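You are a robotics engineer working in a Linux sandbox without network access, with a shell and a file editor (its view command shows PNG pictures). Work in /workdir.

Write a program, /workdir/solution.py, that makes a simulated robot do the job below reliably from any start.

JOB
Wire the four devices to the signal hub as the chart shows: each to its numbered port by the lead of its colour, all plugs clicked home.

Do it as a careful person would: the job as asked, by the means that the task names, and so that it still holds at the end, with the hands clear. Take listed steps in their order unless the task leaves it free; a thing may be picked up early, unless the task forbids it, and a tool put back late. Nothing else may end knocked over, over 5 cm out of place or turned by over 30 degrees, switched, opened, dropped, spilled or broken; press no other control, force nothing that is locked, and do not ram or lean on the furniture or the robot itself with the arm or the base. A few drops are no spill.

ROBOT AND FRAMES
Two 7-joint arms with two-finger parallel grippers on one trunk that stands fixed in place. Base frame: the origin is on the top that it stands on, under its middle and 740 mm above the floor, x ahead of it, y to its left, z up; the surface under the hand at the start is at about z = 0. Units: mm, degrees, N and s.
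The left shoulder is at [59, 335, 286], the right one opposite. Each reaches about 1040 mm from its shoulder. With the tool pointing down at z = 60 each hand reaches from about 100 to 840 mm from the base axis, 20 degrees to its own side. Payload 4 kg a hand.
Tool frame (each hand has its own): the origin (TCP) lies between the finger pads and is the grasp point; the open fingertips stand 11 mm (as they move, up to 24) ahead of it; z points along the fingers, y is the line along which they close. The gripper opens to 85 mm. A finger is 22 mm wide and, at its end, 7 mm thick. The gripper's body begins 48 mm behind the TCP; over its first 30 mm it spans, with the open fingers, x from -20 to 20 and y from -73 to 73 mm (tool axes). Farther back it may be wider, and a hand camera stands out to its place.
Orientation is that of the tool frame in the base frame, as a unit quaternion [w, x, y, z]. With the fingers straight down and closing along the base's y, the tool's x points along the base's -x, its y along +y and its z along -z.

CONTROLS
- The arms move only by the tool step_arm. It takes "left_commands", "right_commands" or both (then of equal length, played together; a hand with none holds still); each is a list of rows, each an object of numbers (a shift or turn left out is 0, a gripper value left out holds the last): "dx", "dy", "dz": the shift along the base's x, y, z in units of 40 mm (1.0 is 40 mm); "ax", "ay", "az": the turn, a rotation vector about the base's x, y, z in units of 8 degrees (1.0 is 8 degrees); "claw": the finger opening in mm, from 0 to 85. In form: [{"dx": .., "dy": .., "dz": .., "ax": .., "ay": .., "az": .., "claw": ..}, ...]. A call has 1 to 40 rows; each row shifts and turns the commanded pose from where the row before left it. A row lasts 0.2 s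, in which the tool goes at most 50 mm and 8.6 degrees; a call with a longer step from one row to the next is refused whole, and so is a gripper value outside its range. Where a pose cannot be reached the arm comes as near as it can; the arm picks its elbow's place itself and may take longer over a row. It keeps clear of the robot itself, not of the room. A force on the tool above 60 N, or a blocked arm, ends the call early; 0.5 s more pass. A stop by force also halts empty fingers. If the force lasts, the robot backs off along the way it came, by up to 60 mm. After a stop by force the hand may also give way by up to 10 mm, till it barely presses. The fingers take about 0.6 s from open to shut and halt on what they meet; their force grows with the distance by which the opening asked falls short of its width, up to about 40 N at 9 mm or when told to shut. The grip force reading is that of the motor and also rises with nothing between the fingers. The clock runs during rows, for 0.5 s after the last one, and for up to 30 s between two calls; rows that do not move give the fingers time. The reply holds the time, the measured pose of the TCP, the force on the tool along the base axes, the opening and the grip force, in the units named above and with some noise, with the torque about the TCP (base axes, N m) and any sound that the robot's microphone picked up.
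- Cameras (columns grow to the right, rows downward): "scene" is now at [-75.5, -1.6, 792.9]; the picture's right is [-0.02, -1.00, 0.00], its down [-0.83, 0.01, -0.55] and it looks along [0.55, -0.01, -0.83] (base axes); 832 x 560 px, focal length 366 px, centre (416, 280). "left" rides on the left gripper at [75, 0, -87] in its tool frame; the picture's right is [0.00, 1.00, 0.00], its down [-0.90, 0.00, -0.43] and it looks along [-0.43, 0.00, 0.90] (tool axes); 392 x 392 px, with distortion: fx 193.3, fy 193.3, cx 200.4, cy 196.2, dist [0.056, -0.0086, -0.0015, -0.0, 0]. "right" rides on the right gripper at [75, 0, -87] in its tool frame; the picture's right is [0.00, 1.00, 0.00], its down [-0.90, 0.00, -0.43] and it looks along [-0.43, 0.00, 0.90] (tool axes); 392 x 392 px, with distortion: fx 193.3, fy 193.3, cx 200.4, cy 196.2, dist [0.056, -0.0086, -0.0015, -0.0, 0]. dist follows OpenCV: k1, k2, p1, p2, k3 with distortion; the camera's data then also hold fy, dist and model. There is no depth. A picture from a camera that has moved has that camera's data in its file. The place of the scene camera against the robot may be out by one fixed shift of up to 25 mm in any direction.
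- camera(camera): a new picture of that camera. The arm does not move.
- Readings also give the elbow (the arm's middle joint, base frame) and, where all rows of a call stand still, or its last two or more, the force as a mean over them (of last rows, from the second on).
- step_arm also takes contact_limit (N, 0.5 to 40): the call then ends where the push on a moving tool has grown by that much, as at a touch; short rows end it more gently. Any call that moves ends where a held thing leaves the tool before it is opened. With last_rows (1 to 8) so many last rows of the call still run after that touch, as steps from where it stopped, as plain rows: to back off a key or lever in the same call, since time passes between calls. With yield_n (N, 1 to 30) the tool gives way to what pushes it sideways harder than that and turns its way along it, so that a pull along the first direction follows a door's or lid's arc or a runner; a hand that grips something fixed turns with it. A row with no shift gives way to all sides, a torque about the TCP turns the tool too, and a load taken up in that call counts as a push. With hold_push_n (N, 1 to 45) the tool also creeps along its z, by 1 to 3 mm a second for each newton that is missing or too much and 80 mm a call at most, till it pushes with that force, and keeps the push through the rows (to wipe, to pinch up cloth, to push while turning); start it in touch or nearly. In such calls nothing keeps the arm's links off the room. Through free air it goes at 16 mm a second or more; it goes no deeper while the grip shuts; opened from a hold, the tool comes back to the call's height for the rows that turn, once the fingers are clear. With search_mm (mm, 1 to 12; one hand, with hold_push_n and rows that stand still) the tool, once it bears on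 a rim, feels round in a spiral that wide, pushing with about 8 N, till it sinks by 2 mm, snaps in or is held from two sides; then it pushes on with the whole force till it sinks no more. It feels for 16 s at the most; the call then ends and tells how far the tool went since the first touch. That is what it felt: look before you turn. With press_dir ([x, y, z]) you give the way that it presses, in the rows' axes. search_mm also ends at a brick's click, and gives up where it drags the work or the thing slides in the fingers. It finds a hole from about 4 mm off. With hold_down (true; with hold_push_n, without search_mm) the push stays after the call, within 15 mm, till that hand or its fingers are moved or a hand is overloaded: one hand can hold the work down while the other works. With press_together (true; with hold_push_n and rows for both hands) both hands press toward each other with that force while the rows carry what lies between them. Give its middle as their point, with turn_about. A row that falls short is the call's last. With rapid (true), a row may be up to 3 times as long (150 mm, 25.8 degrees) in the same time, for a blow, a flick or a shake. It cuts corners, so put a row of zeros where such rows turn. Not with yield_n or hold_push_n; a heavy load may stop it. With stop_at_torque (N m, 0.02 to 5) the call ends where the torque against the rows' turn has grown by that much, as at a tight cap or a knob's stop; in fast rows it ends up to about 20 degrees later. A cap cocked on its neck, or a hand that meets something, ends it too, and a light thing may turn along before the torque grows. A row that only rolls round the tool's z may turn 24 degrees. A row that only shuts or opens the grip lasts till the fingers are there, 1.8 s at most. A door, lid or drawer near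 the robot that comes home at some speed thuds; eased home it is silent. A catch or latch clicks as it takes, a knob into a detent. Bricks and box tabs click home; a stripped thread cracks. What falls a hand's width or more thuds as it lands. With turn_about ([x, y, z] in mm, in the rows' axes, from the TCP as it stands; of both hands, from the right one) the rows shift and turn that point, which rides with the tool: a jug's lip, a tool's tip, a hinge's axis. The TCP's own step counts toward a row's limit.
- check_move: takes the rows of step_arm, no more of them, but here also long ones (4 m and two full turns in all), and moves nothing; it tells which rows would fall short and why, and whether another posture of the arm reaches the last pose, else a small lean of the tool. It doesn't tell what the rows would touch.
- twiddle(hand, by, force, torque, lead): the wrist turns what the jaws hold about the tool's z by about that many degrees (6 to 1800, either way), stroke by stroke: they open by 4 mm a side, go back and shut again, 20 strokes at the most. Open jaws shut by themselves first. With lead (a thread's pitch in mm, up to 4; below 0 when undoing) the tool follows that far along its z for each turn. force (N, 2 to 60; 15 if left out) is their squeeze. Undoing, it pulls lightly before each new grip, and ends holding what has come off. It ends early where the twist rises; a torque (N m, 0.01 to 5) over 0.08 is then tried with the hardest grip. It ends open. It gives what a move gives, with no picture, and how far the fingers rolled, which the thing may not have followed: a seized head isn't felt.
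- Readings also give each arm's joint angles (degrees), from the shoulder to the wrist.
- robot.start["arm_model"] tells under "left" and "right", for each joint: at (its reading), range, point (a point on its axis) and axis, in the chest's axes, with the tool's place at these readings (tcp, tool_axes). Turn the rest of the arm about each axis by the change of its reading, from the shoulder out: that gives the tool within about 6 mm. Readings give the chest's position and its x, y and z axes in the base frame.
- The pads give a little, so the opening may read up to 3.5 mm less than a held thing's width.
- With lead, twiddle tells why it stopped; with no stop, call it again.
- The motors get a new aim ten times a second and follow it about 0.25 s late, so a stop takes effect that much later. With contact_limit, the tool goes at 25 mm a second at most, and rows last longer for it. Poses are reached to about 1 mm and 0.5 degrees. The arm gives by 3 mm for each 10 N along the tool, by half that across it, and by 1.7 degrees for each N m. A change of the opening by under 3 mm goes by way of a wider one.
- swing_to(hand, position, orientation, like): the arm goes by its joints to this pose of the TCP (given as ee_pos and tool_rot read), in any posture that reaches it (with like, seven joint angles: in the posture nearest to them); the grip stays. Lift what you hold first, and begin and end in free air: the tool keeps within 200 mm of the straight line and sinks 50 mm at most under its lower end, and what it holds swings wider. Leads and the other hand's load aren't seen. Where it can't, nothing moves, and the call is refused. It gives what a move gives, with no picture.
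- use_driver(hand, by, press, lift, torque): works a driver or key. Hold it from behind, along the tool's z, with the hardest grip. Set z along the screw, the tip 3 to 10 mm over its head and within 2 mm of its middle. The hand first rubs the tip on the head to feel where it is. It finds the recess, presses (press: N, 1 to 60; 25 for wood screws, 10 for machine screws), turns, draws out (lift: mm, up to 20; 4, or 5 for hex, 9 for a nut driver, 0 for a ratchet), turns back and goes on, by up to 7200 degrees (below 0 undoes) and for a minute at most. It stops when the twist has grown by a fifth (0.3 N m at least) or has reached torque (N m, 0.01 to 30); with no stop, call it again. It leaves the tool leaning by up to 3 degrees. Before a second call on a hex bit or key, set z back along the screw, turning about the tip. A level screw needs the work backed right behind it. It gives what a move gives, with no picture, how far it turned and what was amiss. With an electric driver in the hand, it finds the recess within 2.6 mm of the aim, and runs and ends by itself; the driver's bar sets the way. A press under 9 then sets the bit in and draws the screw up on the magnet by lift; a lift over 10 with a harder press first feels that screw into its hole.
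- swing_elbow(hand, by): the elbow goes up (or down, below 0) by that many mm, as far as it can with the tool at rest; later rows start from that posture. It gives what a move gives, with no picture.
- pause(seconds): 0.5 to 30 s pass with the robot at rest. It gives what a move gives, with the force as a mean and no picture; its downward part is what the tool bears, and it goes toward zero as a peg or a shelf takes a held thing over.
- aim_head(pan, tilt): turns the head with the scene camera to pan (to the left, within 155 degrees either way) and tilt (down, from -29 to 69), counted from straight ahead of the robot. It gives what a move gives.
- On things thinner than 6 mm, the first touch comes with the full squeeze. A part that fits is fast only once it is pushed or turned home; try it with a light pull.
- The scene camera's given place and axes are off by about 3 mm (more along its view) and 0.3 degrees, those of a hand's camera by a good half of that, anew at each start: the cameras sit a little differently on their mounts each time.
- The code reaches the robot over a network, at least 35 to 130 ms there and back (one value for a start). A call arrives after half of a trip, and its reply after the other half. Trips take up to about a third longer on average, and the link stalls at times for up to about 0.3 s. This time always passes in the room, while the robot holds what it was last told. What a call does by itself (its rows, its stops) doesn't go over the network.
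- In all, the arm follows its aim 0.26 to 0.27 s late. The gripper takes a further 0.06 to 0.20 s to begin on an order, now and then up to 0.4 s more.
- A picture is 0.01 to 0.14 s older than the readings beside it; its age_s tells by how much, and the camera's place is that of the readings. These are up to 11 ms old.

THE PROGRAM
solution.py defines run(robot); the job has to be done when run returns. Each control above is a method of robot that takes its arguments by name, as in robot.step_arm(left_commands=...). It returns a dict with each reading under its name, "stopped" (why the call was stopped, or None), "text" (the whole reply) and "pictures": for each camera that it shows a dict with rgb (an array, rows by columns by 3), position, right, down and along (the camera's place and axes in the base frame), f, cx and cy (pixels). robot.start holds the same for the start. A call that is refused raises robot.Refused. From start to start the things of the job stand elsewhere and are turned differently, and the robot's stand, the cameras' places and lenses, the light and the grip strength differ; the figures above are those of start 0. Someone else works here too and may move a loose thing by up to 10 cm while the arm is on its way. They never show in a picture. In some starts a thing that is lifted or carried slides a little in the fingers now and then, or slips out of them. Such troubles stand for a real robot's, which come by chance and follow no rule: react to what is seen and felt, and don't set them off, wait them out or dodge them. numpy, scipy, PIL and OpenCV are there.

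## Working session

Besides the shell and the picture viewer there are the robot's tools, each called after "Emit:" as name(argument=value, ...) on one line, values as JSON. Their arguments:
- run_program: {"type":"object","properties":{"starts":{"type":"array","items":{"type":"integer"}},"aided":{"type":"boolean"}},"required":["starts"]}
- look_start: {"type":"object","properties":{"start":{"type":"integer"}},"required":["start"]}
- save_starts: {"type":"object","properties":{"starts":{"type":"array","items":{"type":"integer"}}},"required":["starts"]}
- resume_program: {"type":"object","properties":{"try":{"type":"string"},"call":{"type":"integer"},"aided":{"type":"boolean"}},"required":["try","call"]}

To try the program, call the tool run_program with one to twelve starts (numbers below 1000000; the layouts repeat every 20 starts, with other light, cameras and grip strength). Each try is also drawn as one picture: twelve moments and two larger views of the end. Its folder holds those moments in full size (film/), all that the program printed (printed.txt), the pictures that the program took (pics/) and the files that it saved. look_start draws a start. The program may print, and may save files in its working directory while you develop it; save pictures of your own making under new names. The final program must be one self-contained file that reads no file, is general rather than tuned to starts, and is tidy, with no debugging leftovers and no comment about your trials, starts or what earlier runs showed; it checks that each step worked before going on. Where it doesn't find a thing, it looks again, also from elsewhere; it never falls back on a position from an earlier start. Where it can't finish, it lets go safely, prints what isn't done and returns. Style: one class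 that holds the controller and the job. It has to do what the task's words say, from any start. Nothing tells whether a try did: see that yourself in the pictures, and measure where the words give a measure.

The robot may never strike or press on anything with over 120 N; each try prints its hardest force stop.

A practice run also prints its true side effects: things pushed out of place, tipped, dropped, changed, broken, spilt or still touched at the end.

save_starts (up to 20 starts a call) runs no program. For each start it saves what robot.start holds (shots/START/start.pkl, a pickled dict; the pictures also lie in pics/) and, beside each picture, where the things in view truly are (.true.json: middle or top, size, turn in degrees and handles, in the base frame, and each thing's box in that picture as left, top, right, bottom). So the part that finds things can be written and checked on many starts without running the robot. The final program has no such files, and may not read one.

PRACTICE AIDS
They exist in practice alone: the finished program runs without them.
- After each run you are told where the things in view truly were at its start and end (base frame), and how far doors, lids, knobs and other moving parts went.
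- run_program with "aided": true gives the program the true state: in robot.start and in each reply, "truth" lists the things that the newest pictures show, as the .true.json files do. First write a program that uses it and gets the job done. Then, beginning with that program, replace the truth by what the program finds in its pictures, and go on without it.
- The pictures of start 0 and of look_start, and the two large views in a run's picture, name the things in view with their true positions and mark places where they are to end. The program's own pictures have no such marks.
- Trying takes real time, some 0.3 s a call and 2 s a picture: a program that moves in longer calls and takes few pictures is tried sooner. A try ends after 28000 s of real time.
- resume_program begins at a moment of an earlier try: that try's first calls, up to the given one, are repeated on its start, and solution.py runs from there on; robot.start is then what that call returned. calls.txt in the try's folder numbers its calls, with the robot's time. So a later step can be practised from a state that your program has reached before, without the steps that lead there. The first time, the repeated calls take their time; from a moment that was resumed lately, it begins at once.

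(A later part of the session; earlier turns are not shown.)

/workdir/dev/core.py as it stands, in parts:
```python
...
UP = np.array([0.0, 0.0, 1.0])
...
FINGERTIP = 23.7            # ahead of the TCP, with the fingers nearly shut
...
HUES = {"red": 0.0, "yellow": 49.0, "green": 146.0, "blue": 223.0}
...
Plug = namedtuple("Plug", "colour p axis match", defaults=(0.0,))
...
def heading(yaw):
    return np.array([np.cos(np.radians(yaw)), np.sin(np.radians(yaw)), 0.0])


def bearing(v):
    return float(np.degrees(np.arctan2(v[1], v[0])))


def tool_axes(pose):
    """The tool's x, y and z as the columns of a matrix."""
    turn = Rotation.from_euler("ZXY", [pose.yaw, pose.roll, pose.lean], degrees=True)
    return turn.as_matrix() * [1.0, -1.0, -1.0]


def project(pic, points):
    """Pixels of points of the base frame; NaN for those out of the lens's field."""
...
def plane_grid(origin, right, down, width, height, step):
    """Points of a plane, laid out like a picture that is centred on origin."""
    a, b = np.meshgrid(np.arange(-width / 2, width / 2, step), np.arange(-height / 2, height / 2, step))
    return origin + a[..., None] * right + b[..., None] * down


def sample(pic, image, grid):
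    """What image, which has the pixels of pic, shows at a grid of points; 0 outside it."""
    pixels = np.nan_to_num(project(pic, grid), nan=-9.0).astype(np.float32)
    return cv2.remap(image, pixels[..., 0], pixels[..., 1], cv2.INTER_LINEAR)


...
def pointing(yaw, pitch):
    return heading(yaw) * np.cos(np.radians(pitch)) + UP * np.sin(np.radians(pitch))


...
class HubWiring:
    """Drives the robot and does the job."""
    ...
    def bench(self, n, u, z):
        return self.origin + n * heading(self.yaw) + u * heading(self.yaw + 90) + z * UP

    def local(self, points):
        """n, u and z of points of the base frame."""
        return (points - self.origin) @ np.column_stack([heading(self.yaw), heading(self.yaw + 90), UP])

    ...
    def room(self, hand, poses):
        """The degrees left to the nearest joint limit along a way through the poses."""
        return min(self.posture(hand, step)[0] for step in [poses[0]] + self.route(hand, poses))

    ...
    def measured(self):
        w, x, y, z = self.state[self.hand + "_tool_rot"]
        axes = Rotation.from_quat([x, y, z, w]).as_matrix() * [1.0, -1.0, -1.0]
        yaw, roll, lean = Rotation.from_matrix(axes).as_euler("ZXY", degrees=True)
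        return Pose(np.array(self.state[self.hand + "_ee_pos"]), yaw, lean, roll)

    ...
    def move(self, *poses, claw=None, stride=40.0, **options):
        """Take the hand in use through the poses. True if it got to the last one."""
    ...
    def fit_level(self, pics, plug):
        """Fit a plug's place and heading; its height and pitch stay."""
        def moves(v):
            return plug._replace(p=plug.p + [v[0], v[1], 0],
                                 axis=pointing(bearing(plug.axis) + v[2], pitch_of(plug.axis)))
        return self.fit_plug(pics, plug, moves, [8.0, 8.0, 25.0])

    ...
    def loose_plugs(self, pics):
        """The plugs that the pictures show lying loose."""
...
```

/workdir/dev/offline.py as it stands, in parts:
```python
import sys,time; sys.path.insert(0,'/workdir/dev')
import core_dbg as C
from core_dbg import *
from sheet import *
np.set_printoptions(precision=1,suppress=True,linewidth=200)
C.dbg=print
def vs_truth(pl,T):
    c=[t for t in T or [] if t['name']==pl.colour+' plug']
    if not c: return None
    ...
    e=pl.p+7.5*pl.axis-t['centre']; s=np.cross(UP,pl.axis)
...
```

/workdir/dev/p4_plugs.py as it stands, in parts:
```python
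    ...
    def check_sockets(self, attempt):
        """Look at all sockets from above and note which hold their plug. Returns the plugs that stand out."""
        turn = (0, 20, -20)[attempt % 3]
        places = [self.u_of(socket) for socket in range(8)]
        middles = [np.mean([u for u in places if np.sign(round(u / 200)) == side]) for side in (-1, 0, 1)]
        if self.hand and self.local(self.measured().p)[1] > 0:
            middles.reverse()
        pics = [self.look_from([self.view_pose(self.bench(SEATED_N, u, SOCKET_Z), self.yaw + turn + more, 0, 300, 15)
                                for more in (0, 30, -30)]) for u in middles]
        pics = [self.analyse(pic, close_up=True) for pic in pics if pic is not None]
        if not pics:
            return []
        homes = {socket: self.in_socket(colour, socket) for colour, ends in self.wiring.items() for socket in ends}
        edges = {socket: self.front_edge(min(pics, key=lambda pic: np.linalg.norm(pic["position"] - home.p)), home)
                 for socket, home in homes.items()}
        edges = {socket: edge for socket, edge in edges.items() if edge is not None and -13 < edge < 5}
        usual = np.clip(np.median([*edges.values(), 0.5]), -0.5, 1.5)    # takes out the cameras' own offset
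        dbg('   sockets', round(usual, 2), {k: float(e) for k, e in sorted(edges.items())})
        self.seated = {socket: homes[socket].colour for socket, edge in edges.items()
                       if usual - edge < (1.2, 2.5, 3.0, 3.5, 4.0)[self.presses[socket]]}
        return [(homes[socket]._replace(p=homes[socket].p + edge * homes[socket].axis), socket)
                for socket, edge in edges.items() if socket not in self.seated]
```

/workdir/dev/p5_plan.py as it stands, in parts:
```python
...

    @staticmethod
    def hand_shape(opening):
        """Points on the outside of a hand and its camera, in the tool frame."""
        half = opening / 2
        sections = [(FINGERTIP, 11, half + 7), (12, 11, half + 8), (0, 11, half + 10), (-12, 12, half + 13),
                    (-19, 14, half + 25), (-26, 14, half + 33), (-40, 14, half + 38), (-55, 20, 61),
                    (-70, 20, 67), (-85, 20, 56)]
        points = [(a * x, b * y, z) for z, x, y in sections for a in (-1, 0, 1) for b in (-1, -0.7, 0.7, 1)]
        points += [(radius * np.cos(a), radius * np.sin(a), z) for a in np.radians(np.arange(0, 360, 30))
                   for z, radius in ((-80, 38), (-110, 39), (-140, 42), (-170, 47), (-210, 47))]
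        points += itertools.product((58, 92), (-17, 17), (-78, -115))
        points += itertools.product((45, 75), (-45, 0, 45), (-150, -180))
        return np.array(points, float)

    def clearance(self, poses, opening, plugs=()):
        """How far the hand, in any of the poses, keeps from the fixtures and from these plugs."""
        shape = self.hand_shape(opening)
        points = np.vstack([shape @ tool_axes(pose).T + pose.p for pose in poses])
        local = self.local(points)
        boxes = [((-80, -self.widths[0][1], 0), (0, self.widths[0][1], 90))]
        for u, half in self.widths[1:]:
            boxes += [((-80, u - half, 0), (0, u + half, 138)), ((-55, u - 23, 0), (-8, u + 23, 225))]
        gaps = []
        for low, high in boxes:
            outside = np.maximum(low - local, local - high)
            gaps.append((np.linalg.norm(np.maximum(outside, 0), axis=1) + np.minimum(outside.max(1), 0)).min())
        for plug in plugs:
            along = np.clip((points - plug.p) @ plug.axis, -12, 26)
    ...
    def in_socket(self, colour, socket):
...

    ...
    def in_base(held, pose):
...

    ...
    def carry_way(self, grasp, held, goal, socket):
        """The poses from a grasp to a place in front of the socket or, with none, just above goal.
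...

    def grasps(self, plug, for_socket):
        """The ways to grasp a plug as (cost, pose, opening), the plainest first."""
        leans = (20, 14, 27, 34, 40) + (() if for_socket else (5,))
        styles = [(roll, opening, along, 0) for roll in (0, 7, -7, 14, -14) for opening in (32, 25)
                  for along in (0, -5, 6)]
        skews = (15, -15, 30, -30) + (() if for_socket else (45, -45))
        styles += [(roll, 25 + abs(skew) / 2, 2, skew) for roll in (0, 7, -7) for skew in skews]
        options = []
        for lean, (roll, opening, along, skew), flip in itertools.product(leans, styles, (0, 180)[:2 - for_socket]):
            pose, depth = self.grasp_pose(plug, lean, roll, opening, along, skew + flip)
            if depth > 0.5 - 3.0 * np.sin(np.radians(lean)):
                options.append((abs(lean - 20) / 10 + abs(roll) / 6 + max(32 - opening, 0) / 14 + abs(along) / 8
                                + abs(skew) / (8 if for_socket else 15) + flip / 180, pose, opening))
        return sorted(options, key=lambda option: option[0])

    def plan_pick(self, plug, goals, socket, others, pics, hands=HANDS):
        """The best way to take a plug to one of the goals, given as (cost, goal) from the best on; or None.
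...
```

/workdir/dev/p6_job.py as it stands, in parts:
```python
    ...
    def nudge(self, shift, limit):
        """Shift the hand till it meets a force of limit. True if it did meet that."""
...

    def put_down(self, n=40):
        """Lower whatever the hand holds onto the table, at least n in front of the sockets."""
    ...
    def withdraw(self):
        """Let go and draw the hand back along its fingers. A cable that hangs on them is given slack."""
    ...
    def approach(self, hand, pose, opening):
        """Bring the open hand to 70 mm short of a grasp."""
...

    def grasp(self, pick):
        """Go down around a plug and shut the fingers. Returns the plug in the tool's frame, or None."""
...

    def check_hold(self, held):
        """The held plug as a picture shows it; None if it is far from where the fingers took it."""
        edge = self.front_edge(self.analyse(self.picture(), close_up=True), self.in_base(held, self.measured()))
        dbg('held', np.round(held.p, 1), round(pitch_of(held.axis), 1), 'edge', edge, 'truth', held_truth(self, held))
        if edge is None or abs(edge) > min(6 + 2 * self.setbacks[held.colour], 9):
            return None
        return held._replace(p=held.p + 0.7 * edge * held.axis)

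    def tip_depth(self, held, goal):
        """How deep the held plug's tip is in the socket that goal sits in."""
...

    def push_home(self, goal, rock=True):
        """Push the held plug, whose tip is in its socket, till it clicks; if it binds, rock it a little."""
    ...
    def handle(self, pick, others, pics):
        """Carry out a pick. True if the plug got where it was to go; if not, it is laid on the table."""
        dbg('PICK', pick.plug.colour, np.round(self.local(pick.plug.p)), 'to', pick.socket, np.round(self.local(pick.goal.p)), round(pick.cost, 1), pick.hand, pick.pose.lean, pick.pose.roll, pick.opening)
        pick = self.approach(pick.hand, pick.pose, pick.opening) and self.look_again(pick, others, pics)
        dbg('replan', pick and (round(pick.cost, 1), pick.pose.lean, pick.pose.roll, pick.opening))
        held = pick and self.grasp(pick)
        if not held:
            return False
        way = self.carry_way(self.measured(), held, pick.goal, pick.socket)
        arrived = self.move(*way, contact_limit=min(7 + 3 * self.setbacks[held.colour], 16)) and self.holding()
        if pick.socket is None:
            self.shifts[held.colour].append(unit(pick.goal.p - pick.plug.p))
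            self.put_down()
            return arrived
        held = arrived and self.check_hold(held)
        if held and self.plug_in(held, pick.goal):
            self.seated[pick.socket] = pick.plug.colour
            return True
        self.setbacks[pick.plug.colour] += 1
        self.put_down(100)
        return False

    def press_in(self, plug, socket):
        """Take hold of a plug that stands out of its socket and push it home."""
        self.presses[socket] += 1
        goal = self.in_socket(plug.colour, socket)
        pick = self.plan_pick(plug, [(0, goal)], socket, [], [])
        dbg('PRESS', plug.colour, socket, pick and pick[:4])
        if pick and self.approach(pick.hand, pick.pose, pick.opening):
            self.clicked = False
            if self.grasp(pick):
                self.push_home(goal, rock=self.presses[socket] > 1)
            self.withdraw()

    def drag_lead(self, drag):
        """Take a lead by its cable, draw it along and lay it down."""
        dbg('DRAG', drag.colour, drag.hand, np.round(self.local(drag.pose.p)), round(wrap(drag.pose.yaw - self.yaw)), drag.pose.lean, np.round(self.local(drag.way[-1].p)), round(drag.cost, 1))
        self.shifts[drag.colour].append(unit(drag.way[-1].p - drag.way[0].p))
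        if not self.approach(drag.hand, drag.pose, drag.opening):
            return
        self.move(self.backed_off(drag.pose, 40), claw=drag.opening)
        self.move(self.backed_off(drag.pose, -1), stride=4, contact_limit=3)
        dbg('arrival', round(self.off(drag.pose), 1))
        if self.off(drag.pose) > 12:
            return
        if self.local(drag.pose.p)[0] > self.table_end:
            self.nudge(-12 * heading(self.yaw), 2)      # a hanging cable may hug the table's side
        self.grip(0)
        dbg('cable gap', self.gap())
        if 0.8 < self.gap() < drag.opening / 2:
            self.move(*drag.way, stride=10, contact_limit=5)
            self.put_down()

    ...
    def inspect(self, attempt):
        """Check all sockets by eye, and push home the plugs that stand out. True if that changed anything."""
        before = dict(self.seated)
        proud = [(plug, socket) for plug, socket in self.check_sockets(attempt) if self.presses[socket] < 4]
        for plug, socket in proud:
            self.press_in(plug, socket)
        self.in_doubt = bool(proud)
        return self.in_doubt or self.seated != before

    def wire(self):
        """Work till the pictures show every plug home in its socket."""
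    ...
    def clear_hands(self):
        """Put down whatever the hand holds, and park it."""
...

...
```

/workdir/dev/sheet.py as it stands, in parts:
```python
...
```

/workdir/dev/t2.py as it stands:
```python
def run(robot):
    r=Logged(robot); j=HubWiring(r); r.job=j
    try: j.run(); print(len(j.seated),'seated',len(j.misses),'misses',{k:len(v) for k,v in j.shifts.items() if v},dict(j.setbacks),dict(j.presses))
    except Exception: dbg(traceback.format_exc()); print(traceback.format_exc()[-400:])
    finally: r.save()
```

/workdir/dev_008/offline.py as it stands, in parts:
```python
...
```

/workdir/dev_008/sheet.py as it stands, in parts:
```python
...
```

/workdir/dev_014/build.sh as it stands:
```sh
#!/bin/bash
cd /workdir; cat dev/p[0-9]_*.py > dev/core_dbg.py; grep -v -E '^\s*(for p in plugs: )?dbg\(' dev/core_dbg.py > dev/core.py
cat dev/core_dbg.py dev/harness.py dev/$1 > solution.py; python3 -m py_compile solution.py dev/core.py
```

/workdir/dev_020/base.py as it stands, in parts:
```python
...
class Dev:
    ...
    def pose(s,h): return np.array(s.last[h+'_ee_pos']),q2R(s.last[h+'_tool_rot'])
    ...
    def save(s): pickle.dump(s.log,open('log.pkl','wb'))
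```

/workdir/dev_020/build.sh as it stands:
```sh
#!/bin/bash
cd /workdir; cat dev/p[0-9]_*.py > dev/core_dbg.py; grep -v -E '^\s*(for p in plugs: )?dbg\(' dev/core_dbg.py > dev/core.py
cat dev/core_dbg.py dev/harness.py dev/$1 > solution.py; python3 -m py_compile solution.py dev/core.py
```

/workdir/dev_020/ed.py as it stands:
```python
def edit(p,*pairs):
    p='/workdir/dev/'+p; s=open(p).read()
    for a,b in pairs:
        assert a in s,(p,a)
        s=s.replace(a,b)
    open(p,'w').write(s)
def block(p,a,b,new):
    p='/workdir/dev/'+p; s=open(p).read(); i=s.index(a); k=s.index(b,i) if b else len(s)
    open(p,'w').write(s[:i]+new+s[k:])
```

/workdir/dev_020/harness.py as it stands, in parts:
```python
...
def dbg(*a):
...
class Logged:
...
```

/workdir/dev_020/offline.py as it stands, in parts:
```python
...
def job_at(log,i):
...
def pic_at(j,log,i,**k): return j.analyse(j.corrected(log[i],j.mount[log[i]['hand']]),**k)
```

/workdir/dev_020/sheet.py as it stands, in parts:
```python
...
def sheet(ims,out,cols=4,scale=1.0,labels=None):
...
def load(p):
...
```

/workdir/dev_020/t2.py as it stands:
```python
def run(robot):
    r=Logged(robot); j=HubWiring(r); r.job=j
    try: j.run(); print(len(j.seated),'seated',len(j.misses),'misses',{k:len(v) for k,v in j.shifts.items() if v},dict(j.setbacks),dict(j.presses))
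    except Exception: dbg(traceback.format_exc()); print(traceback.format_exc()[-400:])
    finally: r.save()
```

```bash
cd /workdir/dev; sed -n 107,139p ../runs/022_start41509/dbg.txt | cut -c1-200;  sed -n 148,158p ../runs/022_start41509/dbg.txt | cut -c1-200; sed -n 166,186p ../runs/022_start41509/dbg.txt | cut -c1-200; sed -n 226,243p ../runs/022_start41509/dbg.txt | cut -c1-200; python3 sheet.py 022_start41509 "[16,19,20,21,26,32,33,35,36]" 1.2 3
```

```text
PICK blue [170. 131.   8.] to 4 [ 22. 180.  45.] 4.8 left 20 0 32
  #57 t140 step_ l go/approach/handle p[187, 163, 92] q[5, 56, -26, 66, 2, 65, -80] F[-0.5, 0.7, -0.1] g46.5  
  [pic 19] #58 look_again/handle 
refit 0.83 [-1.9 -2.9  0. ] 0 None
replan (np.float64(0.6), 20, 0, 32)
  #59 t143 step_ l grasp/handle p[180, 144, 54] q[7, 59, -26, 67, 2, 60, -81] F[0.5, 0.0, -0.3] g32.3  
  #60 t144 step_ l settle/grasp/handle p[179, 146, 55] q[7, 59, -26, 68, 3, 60, -80] F[-0.5, -0.5, -0.5] g32.3  
  #61 t145 step_ l settle/grasp/handle p[180, 146, 53] q[7, 59, -26, 67, 2, 61, -80] F[0.3, 0.3, -0.3] g32.3  
  #62 t146 step_ l grasp/handle p[175, 136, 26] q[7, 62, -26, 68, 4, 57, -81] F[-0.7, -0.2, -0.4] g32.3  
arrival 2.0
  #63 t148 step_ l grip/grasp/handle p[175, 136, 27] q[7, 62, -26, 68, 4, 57, -81] F[-0.5, -0.5, 0.9] g15.8  
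  #64 t159 step_ l handle p[54, 181, 63] q[8, 56, -36, 80, 19, 70, -44] F[0.3, 0.5, 0.8] g15.8  
  [pic 20] #65 check_hold/handle 
held [-4.2 -0.  21.5] 19.9 edge 5.75 truth None
  #66 t160 step_ l settle/plug_in/handle p[56, 180, 65] q[8, 56, -36, 79, 19, 70, -44] F[1.1, -0.1, 0.3] g15.8  
  #67 t161 step_ l settle/plug_in/handle p[56, 179, 64] q[8, 56, -36, 79, 19, 70, -44] F[0.3, -0.8, -0.2] g15.8  
  #68 t163 step_ l nudge/plug_in/handle p[41, 180, 65] q[8, 54, -36, 84, 18, 67, -45] F[0.6, 0.6, 0.0] g15.8  stopped in row 7 (left hand): CONTACT li
touch depth 8.4
  #69 t165 step_ l nudge/push_home/plug_in/handle p[35, 180, 67] q[8, 52, -35, 87, 18, 64, -46] F[0.8, 0.6, 0.1] g15.5  stopped in row 7 (left hand): CONTACT li
  #70 t167 step_ l push_home/plug_in/handle p[35, 181, 65] q[7, 53, -36, 85, 17, 66, -45] F[21.5, -3.4, -4.6] g15.5  
rock 4 False
  #71 t168 step_ l push_home/plug_in/handle p[36, 181, 63] q[7, 56, -36, 81, 16, 70, -43] F[23.2, -2.4, -2.3] g15.5  
rock 4 False
  #72 t170 step_ l push_home/plug_in/handle p[37, 181, 60] q[7, 59, -36, 76, 14, 75, -42] F[20.7, -1.4, -2.5] g15.5  
rock 4 False
  #73 t172 step_ l push_home/plug_in/handle p[32, 181, 69] q[9, 48, -34, 93, 19, 57, -48] F[19.1, -2.6, -4.7] g15.5  
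rock -16 False
  #74 t173 step_ l push_home/plug_in/handle p[30, 181, 71] q[10, 45, -33, 97, 21, 52, -51] F[21.0, -2.2, -6.6] g15.5  
rock -4 False
end depth 15.1 False
  #75 t175 step_ l grip/withdraw p[30, 181, 70] q[10, 45, -33, 96, 21, 52, -50] F[-0.5, -0.3, -0.7] g28.4  
  #76 t180 step_ l withdraw p[27, 182, 172] q[8, 37, -36, 90, 15, 68, -47] F[0.3, 0.2, -0.6] g28.4  
  #77 t183 step_ l go/check_sockets/inspect p[0, 237, 252] q[-1, 19, -40, 99, 13, 67, -43] F[0.1, 0.4, -0.5] g85.2  
PRESS blue 4 (np.float64(0.0), 'right', Pose(p=array([431.6,  80.1,  59.1]), yaw=-0.05709211354262323, lean=20, roll=0), 32)
  #85 t198 step_ r go/approach/press_in/inspect p[51, 178, 122] q[29, 59, -27, 54, 8, 85, -48] F[0.0, 0.0, -0.5] g46.1  
  #86 t200 step_ r grasp/press_in/inspect p[41, 181, 83] q[30, 60, -26, 58, 9, 79, -49] F[-0.1, 0.7, 0.3] g32.1  
  #87 t201 step_ r settle/grasp/press_in/inspect p[41, 179, 86] q[29, 60, -26, 57, 8, 80, -49] F[-0.8, 0.1, -0.1] g32.1  
  #88 t202 step_ r settle/grasp/press_in/inspect p[41, 180, 86] q[30, 60, -26, 58, 8, 79, -49] F[-0.1, -0.4, -0.3] g32.1  
  #89 t204 step_ r grasp/press_in/inspect p[31, 180, 59] q[30, 61, -26, 61, 9, 75, -49] F[0.2, 0.3, -1.0] g32.2  
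arrival 0.4
  #90 t205 step_ r grip/grasp/press_in/inspect p[31, 180, 59] q[30, 61, -26, 61, 9, 75, -49] F[0.0, -0.9, -0.1] g15.7  
  #91 t207 step_ r nudge/push_home/press_in/inspect p[30, 179, 60] q[30, 59, -25, 64, 9, 72, -50] F[1.9, 0.5, 0.3] g15.7  stopped in row 6 (right hand): CONTACT l
  #92 t208 step_ r grip/withdraw/press_in/inspect p[29, 179, 60] q[30, 59, -25, 64, 9, 72, -50] F[-0.2, 0.4, -0.1] g28.7  
  #93 t213 step_ r withdraw/press_in/inspect p[48, 180, 170] q[30, 54, -25, 53, 6, 88, -50] F[0.1, 0.3, 0.7] g28.7  
PRESS blue 4 (np.float64(0.0), 'right', Pose(p=array([431.6,  80.1,  59.1]), yaw=-0.05709211354262323, lean=20, roll=0), 32)
  #100 t227 step_ r go/approach/press_in/inspect p[55, 181, 126] q[30, 59, -25, 52, 7, 86, -48] F[-0.1, 0.3, 0.4] g45.8  
  #101 t228 step_ r grasp/press_in/inspect p[40, 179, 85] q[30, 60, -25, 58, 7, 80, -48] F[-0.5, 0.3, 0.7] g32.1  
  #102 t229 step_ r settle/grasp/press_in/inspect p[41, 180, 86] q[30, 60, -25, 58, 7, 79, -48] F[-0.2, -0.2, -0.1] g32.1  
  #103 t230 step_ r settle/grasp/press_in/inspect p[41, 179, 85] q[30, 60, -25, 58, 7, 80, -48] F[0.0, -1.5, -0.2] g32.1  
  #104 t232 step_ r grasp/press_in/inspect p[33, 179, 59] q[30, 61, -24, 61, 7, 75, -48] F[-0.5, 0.5, 0.3] g32.1  
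arrival 2.3
  #105 t233 step_ r grip/grasp/press_in/inspect p[33, 179, 59] q[30, 61, -24, 61, 7, 75, -48] F[0.4, 0.0, 0.7] g15.5  
  #106 t235 step_ r nudge/push_home/press_in/inspect p[33, 178, 60] q[30, 59, -25, 64, 8, 72, -50] F[3.4, 1.4, 0.1] g15.5  stopped in row 6 (right hand): CONTACT l
  #107 t237 step_ r push_home/press_in/inspect p[32, 178, 59] q[28, 60, -26, 63, 7, 73, -49] F[20.9, 4.4, 0.0] g15.5  
rock 4 False
  #108 t238 step_ r push_home/press_in/inspect p[32, 177, 56] q[28, 63, -26, 59, 5, 78, -48] F[23.3, 4.2, 0.8] g15.5  
rock 4 False
  #109 t240 step_ r push_home/press_in/inspect p[33, 177, 54] q[27, 66, -27, 54, 4, 83, -47] F[23.2, 4.0, -0.7] g15.5  
rock 4 False
  #110 t241 step_ r push_home/press_in/inspect p[30, 178, 63] q[31, 55, -23, 70, 9, 65, -53] F[20.7, 3.7, -3.5] g15.5  
rock -16 False
  #111 t243 step_ r push_home/press_in/inspect p[28, 178, 65] q[33, 53, -22, 75, 11, 60, -55] F[21.9, 4.5, -6.1] g15.5  
rock -4 False
  #112 t245 step_ r grip/withdraw/press_in/inspect p[30, 178, 65] q[32, 53, -22, 75, 11, 60, -55] F[0.5, 0.0, -1.0] g28.4  
  #113 t250 step_ r withdraw/press_in/inspect p[20, 179, 170] q[33, 46, -23, 68, 8, 75, -54] F[-0.4, 0.0, 0.1] g28.4  
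PRESS blue 4 (np.float64(0.0), 'right', Pose(p=array([433.1,  80.1,  59.1]), yaw=-0.05709211354262323, lean=20, roll=0), 32)
  #142 t310 step_ r go/approach/press_in/inspect p[60, 182, 124] q[33, 59, -17, 50, 1, 87, -44] F[0.0, 0.4, 0.2] g46.5  
  #143 t311 step_ r grasp/press_in/inspect p[41, 180, 86] q[33, 59, -17, 58, 1, 79, -44] F[-0.3, 0.3, -0.3] g32.0  
  #144 t312 step_ r settle/grasp/press_in/inspect p[41, 179, 84] q[33, 58, -17, 59, 1, 78, -44] F[0.0, -0.5, -0.2] g32.0  
  #145 t313 step_ r settle/grasp/press_in/inspect p[42, 179, 86] q[33, 59, -17, 58, 1, 79, -44] F[-1.0, 0.0, 0.6] g32.0  
  #146 t315 step_ r grasp/press_in/inspect p[32, 180, 60] q[33, 60, -17, 61, 1, 75, -44] F[0.2, -0.3, -0.6] g32.0  
arrival 1.1
  #147 t316 step_ r grip/grasp/press_in/inspect p[32, 180, 60] q[33, 60, -17, 61, 1, 75, -44] F[-0.7, 0.6, -0.4] g15.6  
  #148 t318 step_ r nudge/push_home/press_in/inspect p[30, 179, 62] q[33, 58, -16, 64, 1, 72, -45] F[0.1, 0.3, 0.2] g15.6  stopped in row 6 (right hand): CONTACT l
  #149 t320 step_ r push_home/press_in/inspect p[28, 178, 60] q[32, 58, -17, 64, 0, 73, -45] F[20.8, 4.7, 0.2] g15.6  
rock 4 False
  #150 t321 step_ r push_home/press_in/inspect p[29, 178, 58] q[31, 62, -18, 59, -2, 78, -44] F[22.2, 3.8, 0.8] g15.6 snap 
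rock 4 True
  #151 t324 step_ r grip/withdraw/press_in/inspect p[31, 178, 58] q[31, 61, -18, 59, -2, 77, -44] F[-0.3, 0.0, 0.5] g28.2  
  #152 t329 step_ r withdraw/press_in/inspect p[38, 177, 170] q[32, 57, -18, 47, -3, 96, -45] F[0.6, 0.4, 0.3] g28.2  
snag [0.6 0.4 0.3]
  #153 t333 step_ r nudge/withdraw/press_in/inspect p[75, 217, 163] q[37, 70, -16, 18, -3, 111, -46] F[0.7, -0.2, -0.1] g28.2  
  #154 t335 step_ r go/check_sockets/inspect p[5, 229, 257] q[46, 40, -14, 59, 9, 82, -39] F[0.1, 0.4, -0.5] g85.4  
```

View /workdir/v/s.png

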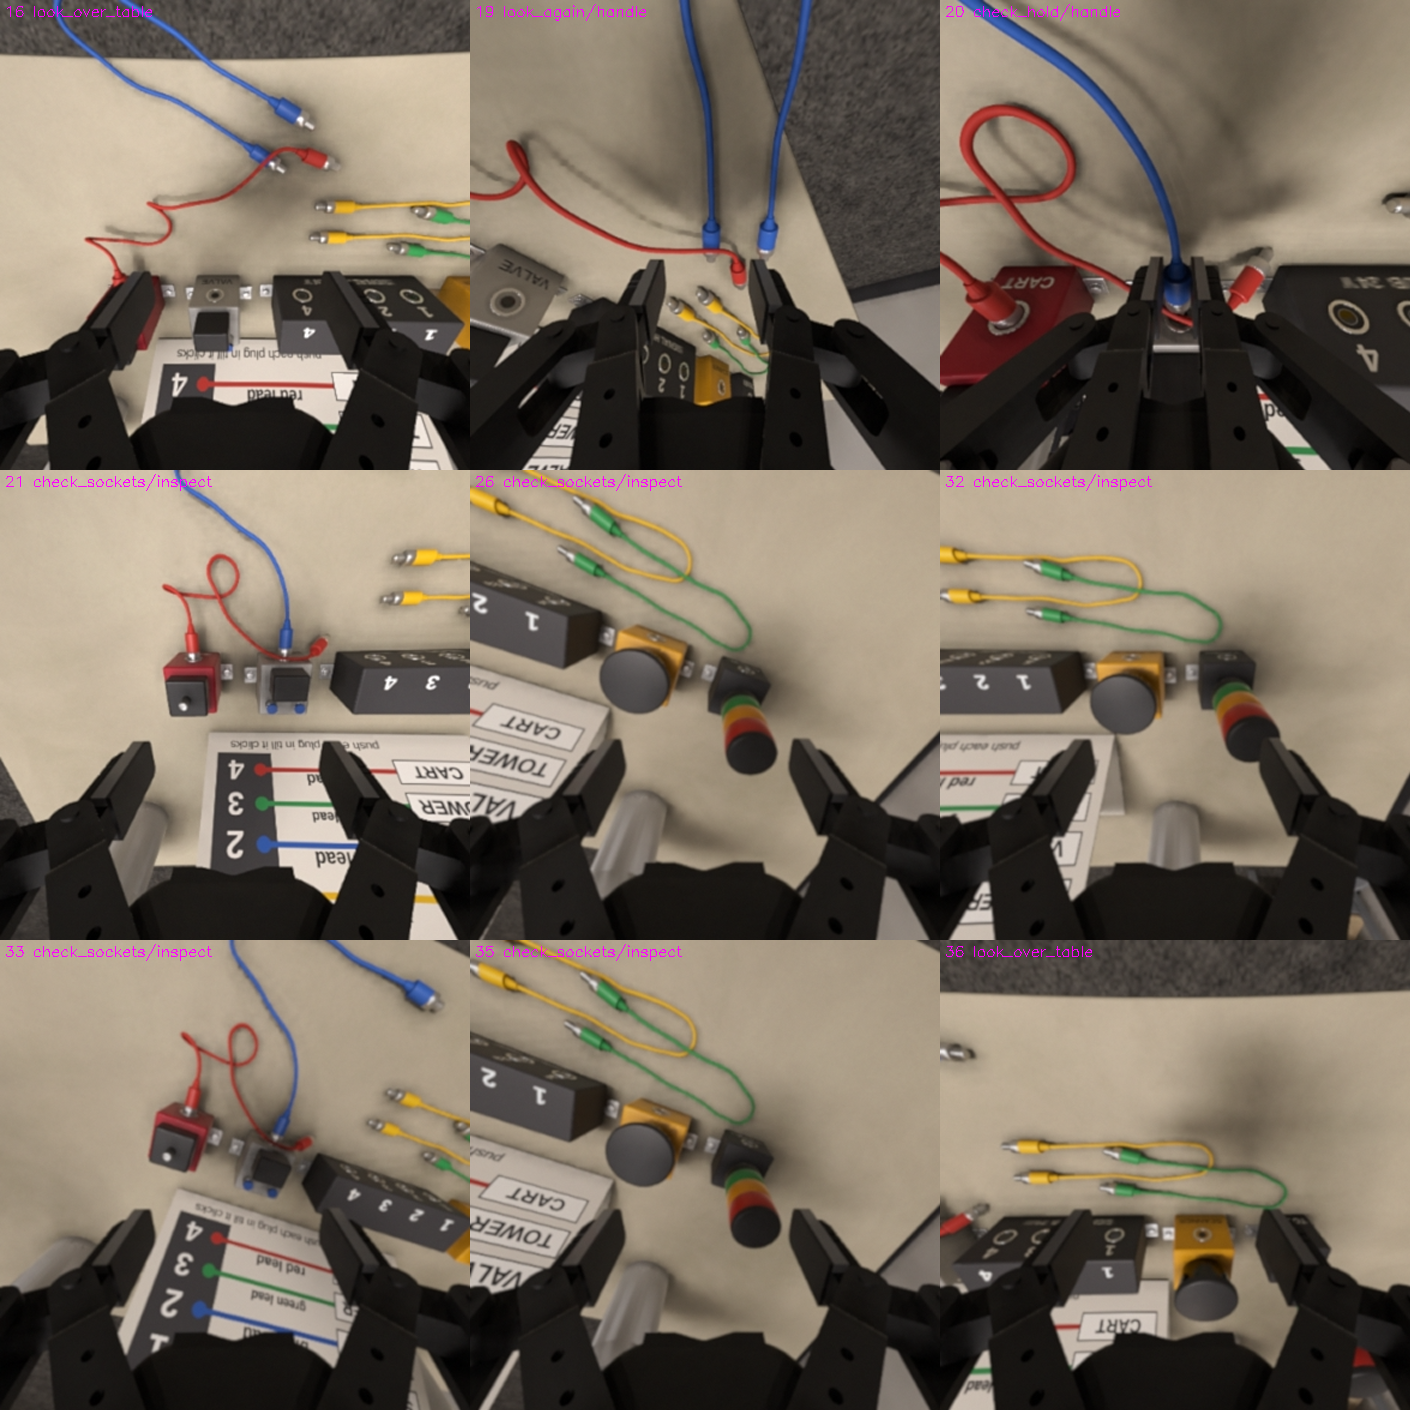

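```bash
cd /workdir/dev; python3 - <<'E'
from ed import *
block('p5_plan.py',"    @staticmethod\n    def cables_in_way","    def grasps(self",
'''    @staticmethod
    def occupancy(pics, points):
        """For a grid of points and each colour: how much all pictures that show a point agree on that colour."""
        sights = np.array([sample(pic, pic["open"], points) for pic in pics]) > 0.5
        shown = np.array([sample(pic, np.dstack(list(pic["colours"].values())), points) for pic in pics])
        return np.where(sights[..., None], shown, 1.0).min(0) * sights.any(0)[..., None]

    def cables_in_way(self, pics, colour, pose, opening):
        """How much of the fingers' way down the lead of this colour may take up, and how much the others."""
        if not pics:
            return 0.0, 0.0
        x, y, z = np.meshgrid(np.arange(-11, 12, 2.0), np.linspace(-1, 1, 23) * (opening / 2 + 7),
                              FINGERTIP - np.arange(0, 64, 2.5), indexing="ij")
        points = (np.stack([x, y, z], -1) @ tool_axes(pose).T + pose.p).reshape(-1, z.shape[2], 3)
        beside = (abs(y) > 13).reshape(points.shape[:2]) & (points[..., 2] < 9)
        taken, own = self.occupancy(pics, points), list(HUES).index(colour)
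        return (taken[..., own] * beside).mean(0).max(), np.delete(taken, own, 2).max(2).mean(0).max()

    def nose_crossed(self, pics, plug):
        """True if a cable lies across a plug's nose, on which it would ride into the socket."""
        points = plane_grid(plug.p + 25 * plug.axis + 18 * UP, plug.axis, UP, 24, 26, 1.0)
        taken = self.occupancy(pics, points)
        own = list(HUES).index(plug.colour)
        taken[8:, :, own] = taken[:, :9, own] = 0     # there the plug's own body may show behind the points
        return cv2.blur(taken, (2, 2)).max()

''')
E
./build.sh t2.py; cat > /tmp/e12.py <<'E'
import sys,os,glob,re; sys.path.insert(0,'/workdir/dev')
from offline import *
C.dbg=lambda *a:None
from multiprocessing import Pool
def one(d):
    out=[]
    log=load(d+'/log.pkl')
    txt=open(d+'/dbg.txt').read()
    for m in re.finditer(r'PICK (\w+) \[([^\]]*)\] to (\w+).*\n(?:.*\n){1,4}?  \[pic (\d+)\] #\d+ look_again',txt):
        i=int(m.group(4))
        if not all('look_over' in log[k]['tag'] for k in (i-3,i-2,i-1)): continue
        j=job_at(log,i); pics=[pic_at(j,log,k) for k in (i-3,i-2,i-1)]; close=pic_at(j,log,i)
        p=j.bench(*map(float,m.group(2).split()))
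        mm=list(re.finditer(r'  plug '+m.group(1)+r' \[([^\]]*)\] (-?\d+) (-?\d+)',txt[:m.start()]))
        c=[x for x in mm if x.group(1).split()==m.group(2).split()]
        if not c: continue
        plug=Plug(m.group(1),p,pointing(j.yaw+int(c[-1].group(2)),int(c[-1].group(3))))
        plug=j.fit_level([close],plug)
        v=j.nose_crossed(pics,plug); v2=j.nose_crossed(pics+[close],plug)
        c=np.nan_to_num(project(close,plug.p+15*plug.axis)).astype(int); c=np.clip(c,40,351)
        out.append((round(float(v),2),round(float(v2),2),os.path.basename(d),i,m.group(3),close['rgb'][c[1]-40:c[1]+40,c[0]-40:c[0]+40]))
    return out
if __name__=='__main__':
    with Pool(4) as P: res=sum(P.map(one,sorted(glob.glob('/workdir/runs/02[0-3]_*'))),[])
    res.sort(key=lambda r:-r[0]); print(len(res)); 
    for r in res[:24]: print(r[:5])
    sheet([r[5] for r in res[:24]],'/workdir/v/s.png',8,2.0,[f'{r[0]} {r[1]}' for r in res[:24]])
E
nproc; time python3 /tmp/e12.py
```

```text
2
348
(1.0, 0.0, '020_start30414', 19, 'None')
(1.0, 0.0, '022_start41014', 19, 'None')
(0.97, 0.2, '022_start41407', 80, '2')
(0.96, 0.96, '021_start40101', 66, '1')
(0.94, 0.94, '022_start41014', 59, 'None')
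(0.41, 0.16, '021_start40000', 70, '1')
(0.23, 0.14, '023_start50314', 49, 'None')
(0.21, 0.18, '023_start50314', 24, '6')
(0.2, 0.09, '021_start40719', 66, '3')
(0.19, 0.02, '023_start50314', 57, '3')
(0.18, 0.15, '020_start30309', 52, '0')
(0.18, 0.13, '023_start50314', 29, 'None')
(0.18, 0.12, '023_start50314', 36, '0')
(0.17, 0.16, '021_start40719', 47, '0')
(0.16, 0.07, '020_start30718', 39, 'None')
(0.16, 0.04, '020_start30718', 47, 'None')
(0.16, 0.13, '020_start31013', 29, '0')
(0.16, 0.05, '021_start40719', 28, 'None')
(0.16, 0.16, '023_start50314', 19, '2')
(0.15, 0.11, '020_start30617', 58, '0')
(0.14, 0.14, '021_start40719', 42, '2')
(0.14, 0.0, '023_start41203', 56, '1')
(0.13, 0.0, '020_start30617', 19, '4')
(0.13, 0.03, '020_start30617', 28, '3')
real	0m21.737s
user	0m40.725s
sys	0m1.088s
```

View /workdir/v/s.png

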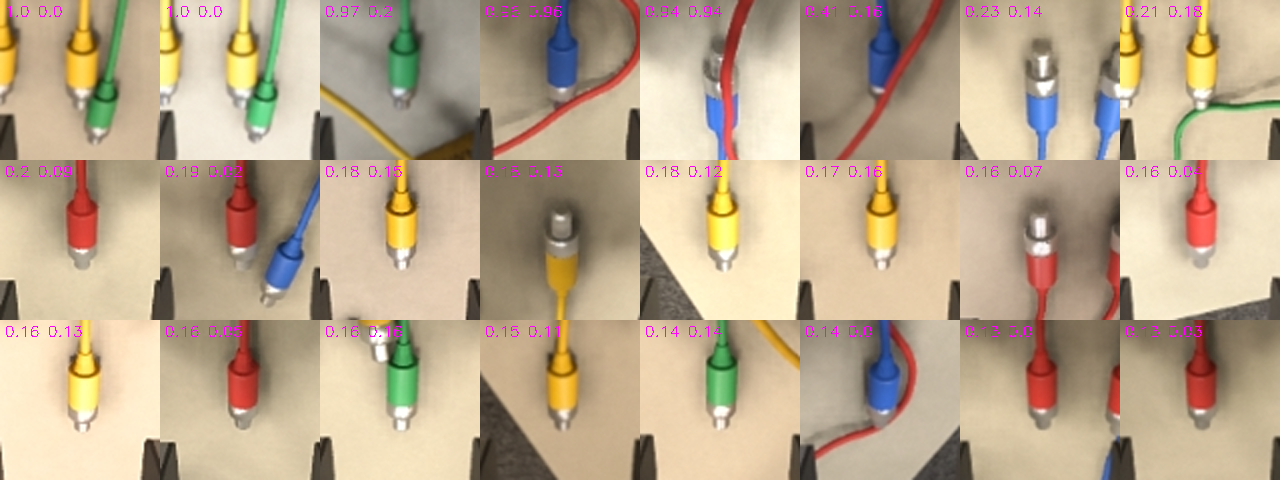

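```bash
cd /workdir/dev; sed -n 90,107p ../runs/022_start41509/dbg.txt | cut -c1-200; cat > /tmp/e13.py <<'E'
import sys,os,glob,re; sys.path.insert(0,'/workdir/dev')
from offline import *
C.dbg=lambda *a:None
log=load('022_start41509'); i=19
j=job_at(log,i); pics=[pic_at(j,log,k) for k in (i-3,i-2,i-1)]; close=pic_at(j,log,i)
pl=[p for p in j.loose_plugs(pics) if p.colour=='blue']
for p in pl: print(np.round(j.local(p.p)),p.match,j.nose_crossed(pics,p),j.nose_crossed(pics+[close],p))
plug=min(pl,key=lambda p:j.local(p.p)[0]); plug=j.fit_level([close],plug)
print(np.round(j.local(plug.p)),j.nose_crossed(pics+[close],plug))
points = plane_grid(plug.p + 10 * plug.axis + 18 * UP, plug.axis, -UP, 80, 60, 0.25)
ims=[sample(p,p['rgb'],points) for p in pics+[close]]
for im in ims: cv2.rectangle(im,(160+12,120-52),(160+108,120+52),(0,255,0),1)
sheet(ims,'/workdir/v/s.png',4,1.0)
E
python3 /tmp/e13.py
```

```text
  [pic 18] #56 look_over_table 
  twins [(array([106.,  22.,   8.]), np.float64(0.88)), (array([64., 22.,  8.]), np.float64(0.61)), (array([106.,  22.,   8.]), np.float64(0.68)), (array([106.,  -1.,   8.]), np.float64(0.23))]
  twins [(array([207., 100.,   8.]), np.float64(0.88)), (array([170., 130.,   8.]), np.float64(0.69)), (array([207., 100.,   8.]), np.float64(0.88)), (array([170., 131.,   8.]), np.float64(0.68))]
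  plug red [163.  68.   8.] -110 0 0.9 None
  plug yellow [106.  22.   8.] 90 0 0.88 None
  plug yellow [64. 22.  8.] 92 0 0.61 None
  plug green [ 44. -79.   8.] 83 0 0.83 None
  plug green [ 93. -91.   8.] 75 0 0.82 None
  plug blue [207. 100.   8.] -118 0 0.88 None
  plug blue [170. 131.   8.] -122 0 0.68 None
   option red [163.  68.   8.] [(3, 16.4, 1.0)] trouble 0.7 []
   option yellow [106.  22.   8.] [(0, 29.7, 0.7), (6, 15.1, 0.7)] trouble 1.0 []
   option yellow [64. 22.  8.] [(6, 8.0, 1.9), (0, 29.7, 1.9)] trouble 3.2 []
   option green [ 44. -79.   8.] [(7, 1.0, 15.9), (2, 46.0, 15.9)] trouble 11.1 [(4.0, ('Pick', 5.3)), (9.2, ('Drag', 6.8))]
   option green [ 93. -91.   8.] [(2, 32.9, 12.9), (7, 21.1, 12.9)] trouble 0.0 []
   option blue [207. 100.   8.] [(1, 20.3, 0.6), (4, 15.6, 0.1)] trouble 2.0 []
   option blue [170. 131.   8.] [(4, 3.0, 0.6), (1, 32.9, 1.2)] trouble 7.5 [(4.2, ('Pick', 2.2))]
PICK blue [170. 131.   8.] to 4 [ 22. 180.  45.] 4.8 left 20 0 32
[207. 100.   8.] 0.8792975832076865 0.0 0.0
[170. 131.   8.] 0.6844128919907951 0.77779716 0.6369629
[168. 128.   8.] 0.07387973
```

View /workdir/v/s.png

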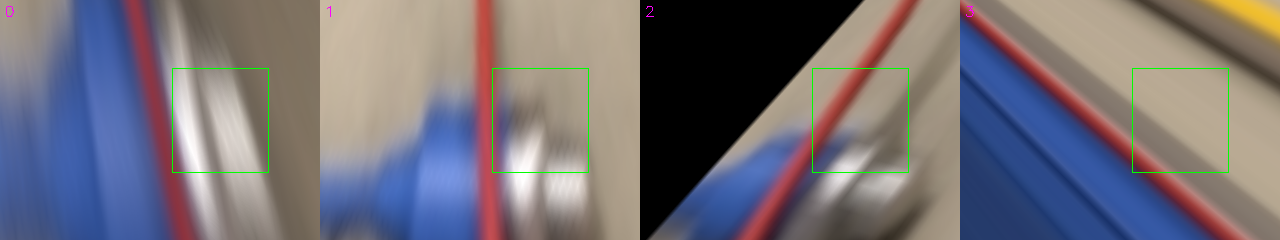

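```bash
cd /workdir/dev; python3 - <<'E'
from ed import *
edit('p5_plan.py',
('''plug.p + 25 * plug.axis + 18 * UP, plug.axis, UP, 24, 26, 1.0)''','''plug.p + 20 * plug.axis + 18 * UP, plug.axis, UP, 34, 26, 1.0)'''),
('''taken[:, :9, own] = 0     #''','''taken[:, :19, own] = 0    #'''))
E
./build.sh t2.py; sed -i 's/res.sort(key=lambda r:-r\[0\])/res.sort(key=lambda r:-r[1])/; s/res\[:24\]/res[:16]/g; s/02\[0-3\]_/0[12][0-4]_/' /tmp/e12.py; python3 /tmp/e12.py
```

```text
698
(1.0, 1.0, '014_start20517', 57, 'None')
(1.0, 1.0, '014_start20517', 65, '2')
(0.99, 0.99, '011_start1', 53, '0')
(0.98, 0.98, '011_start1', 48, '7')
(0.99, 0.98, '012_start7811', 33, '3')
(0.96, 0.96, '021_start40101', 66, '1')
(0.99, 0.94, '012_start4507', 56, 'None')
(0.94, 0.94, '022_start41014', 59, 'None')
(0.95, 0.93, '021_start40000', 70, '1')
(0.97, 0.92, '012_start4507', 60, '2')
(1.0, 0.91, '010_start18', 38, '4')
(0.92, 0.91, '014_start20209', 28, '4')
(0.78, 0.78, '012_start10115', 48, '5')
(0.76, 0.76, '020_start30718', 65, '4')
(0.75, 0.75, '014_start20007', 72, '0')
(0.77, 0.66, '022_start41509', 19, '4')
```

View /workdir/v/s.png

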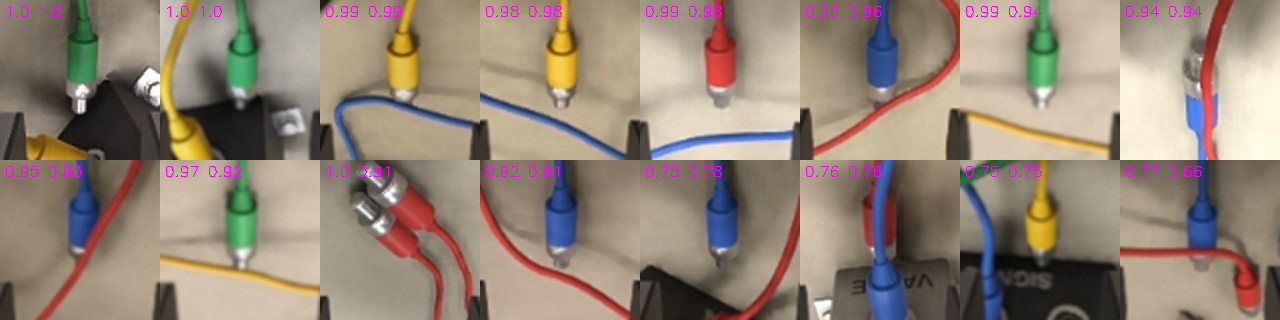

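```bash
cd /workdir/dev; python3 - <<'E'
from ed import *
edit('p5_plan.py',("return cv2.blur(taken, (2, 2)).max()","return cv2.blur(taken, (2, 2)).max() > 0.5"))
edit('p4_plugs.py',("(1.2, 2.5, 3.0, 3.5, 4.0)[self.presses[socket]]","(1.2, 2.5, 3.0)[self.presses[socket] % 3]"))
edit('p6_job.py',
('''    def check_hold(self, held):''','''    def slip_free(self, held):
        """Draw the held plug back along the table, out from under a cable that lies across it."""
        now = self.measured()
        back = now._replace(p=now.p - 40 * heading(bearing(self.in_base(held, now).axis)) + 2 * UP)
        dbg('slip free')
        if self.clearance([back], 16) > 2 and self.room(self.hand, [back]) > 0:
            self.move(back, contact_limit=7)

    def check_hold(self, held):'''),
('''        way = self.carry_way(self.measured(), held, pick.goal, pick.socket)
''','''        if self.nose_crossed(pics, pick.plug):
            self.slip_free(held)
        way = self.carry_way(self.measured(), held, pick.goal, pick.socket)
'''),
('''        proud = [(plug, socket) for plug, socket in self.check_sockets(attempt) if self.presses[socket] < 4]
''','''        proud = self.check_sockets(attempt)
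'''))
block('p6_job.py',"    def press_in(self","    def drag_lead",
'''    def press_in(self, plug, socket):
        """Take hold of a plug that stands out of its socket and push it home.

        The second time it is rocked too. If that didn't help, something is caught: it comes out for a new try.
        """
        before = self.presses[socket] % 3
        self.presses[socket] += 1
        goal = self.in_socket(plug.colour, socket)
        pick = self.plan_pick(plug, [(0, goal)], socket, [], [])
        dbg('PRESS', plug.colour, socket, before, pick and pick[:4])
        if not pick or not self.approach(pick.hand, pick.pose, pick.opening):
            return
        self.clicked = False
        if self.grasp(pick):
            if before < 2:
                self.push_home(goal, rock=before == 1)
            elif not self.nudge(-30 * goal.axis, 30):
                self.put_down(120)
        self.withdraw()

''')
E
sed -n 1,30p t4.py; grep -n "def put_down" -A10 p6_job.py
```

```text
def run(robot):
    r=Logged(robot); j=HubWiring(r); r.job=j
    log=pickle.load(open('/workdir/runs/014_start20408/log.pkl','rb'))
    j.__dict__.update(log[56]['job']); j.squeezing=False
    def scene():
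        r.camera(camera='scene')
    try:
        pose=Pose(j.bench(265,180,-5),j.yaw,0)
        j.approach('left',pose,30)
        j.move(j.backed_off(pose,35),claw=36)
        j.move(pose,stride=4,contact_limit=3)
        j.grip(0); j.picture(); scene()
        for n,u,z,t in ((265,180,45,0),(215,180,170,0),(125,165,235,0),(140,270,150,-50),(160,320,50,-80)):
            j.move(Pose(j.bench(n,u,z),j.yaw+t,0),contact_limit=6); j.picture(); scene()
        j.put_down(); j.picture(); scene(); j.withdraw(); j.look_over_table(0)
    except Exception: dbg(traceback.format_exc()); print(traceback.format_exc()[-400:])
    finally: r.save()
13:    def put_down(self, n=40):
14-        """Lower whatever the hand holds onto the table, at least n in front of the sockets."""
15-        if self.squeezing and self.gap() > 0.8:
16-            now = self.measured()
17-            if self.local(now.p)[0] < n:
18-                self.nudge((n + 5 - self.local(now.p)[0]) * heading(self.yaw), 5)
19-            lowest = (self.hand_shape(self.gap()) @ tool_axes(now).T + now.p)[:, 2].min()
20-            self.nudge((2.5 - lowest) * UP, 4)
21-
22-    def withdraw(self):
23-        """Let go and draw the hand back along its fingers. A cable that hangs on them is given slack."""
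```

```bash
cd /workdir/dev; python3 - <<'E'
from ed import *
edit('p6_job.py',
('''        if self.grasp(pick):
            if before < 2:
                self.push_home(goal, rock=before == 1)
            elif not self.nudge(-30 * goal.axis, 30):
                self.put_down(120)
''','''        held = self.grasp(pick)
        if held and before < 2:
            self.push_home(goal, rock=before == 1)
        elif held:
            self.nudge(-30 * goal.axis, 30)
            if self.tip_depth(held, goal) < 0:
                self.put_down(120)
'''),
('''        proud = self.check_sockets(attempt)
''','''        proud = [(plug, socket) for plug, socket in self.check_sockets(attempt) if self.presses[socket] < 6]
'''))
E
cat > t4.py <<'E'
def run(robot):
    r=Logged(robot); j=HubWiring(r); r.job=j
    log=pickle.load(open('/workdir/runs/022_start41509/log.pkl','rb'))
    late=robot.start['time']>200
    j.__dict__.update(log[24 if late else 18]['job']); j.squeezing=False
    if late: j.presses[4]=2; j.in_doubt=True
    try:
        j.wire(); j.clear_hands(); print(len(j.seated),'seated',len(j.misses),'misses',{k:len(v) for k,v in j.shifts.items() if v},dict(j.setbacks),dict(j.presses))
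    except Exception: dbg(traceback.format_exc()); print(traceback.format_exc()[-400:])
    finally: r.save()
E
./build.sh t4.py; sed -n '55,57p;92,94p' ../runs/022_start41509/calls.txt | cut -c1-200
```

```text
55 125.9 s step_arm
56 125.9 s camera
57 140.2 s step_arm
92 208.2 s step_arm
93 213.4 s step_arm
94 216.0 s step_arm
```

Emit:
resume_program(try="022_start41509", call=93)

```text
start 41509: the program ran to its end; ended at 847 s after 277 calls; force stops 0; side effects: none; picture: runs/024_start41509/film.png
truly, at the start (base frame, mm): yellow lead middle [485.0, -197.0, 3.0]; yellow plug middle [465.0, -69.0, 8.0], turned -180.0 degrees; yellow plug middle [507.0, -70.0, 8.0], turned 180.0 degrees; green lead middle [448.0, -304.0, 4.0]; green plug middle [446.0, -172.0, 8.0], turned -9.0 degrees; green plug middle [496.0, -185.0, 8.0], turned -15.0 degrees; blue lead middle [645.0, 117.0, 0.0]; blue plug middle [568.0, 14.0, 8.0], turned 152.0 degrees; blue plug middle [605.0, -6.0, 8.0], turned 152.0 degrees; red lead middle [533.0, 26.0, 3.0]; red plug middle [548.0, -80.0, 8.0], turned 165.0 degrees; red plug middle [588.0, -90.0, 8.0], turned -15.0 degrees; wiring chart middle [168.0, -20.0, 133.0], turned 89.0 degrees
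truly, at the end (base frame, mm): yellow lead middle [535.0, -235.0, 25.0]; yellow plug middle [415.0, -280.0, 45.0], turned -96.0 degrees; yellow plug middle [415.0, -168.0, 45.0], turned -93.0 degrees; green lead middle [483.0, -238.0, 39.0]; green plug middle [415.0, -400.0, 46.0], turned -94.0 degrees; green plug middle [415.0, -78.0, 45.0], turned 76.0 degrees; blue lead middle [530.0, -20.0, 24.0]; blue plug middle [415.0, 80.0, 45.0], turned 88.0 degrees; blue plug middle [415.0, -122.0, 45.0], turned 86.0 degrees; red lead middle [498.0, 99.0, 29.0]; red plug middle [415.0, -32.0, 45.0], turned -89.0 degrees
8 seated 1 misses {'green': 1, 'red': 1, 'yellow': 1} {} {4: 3, 7: 1, 2: 1}
```

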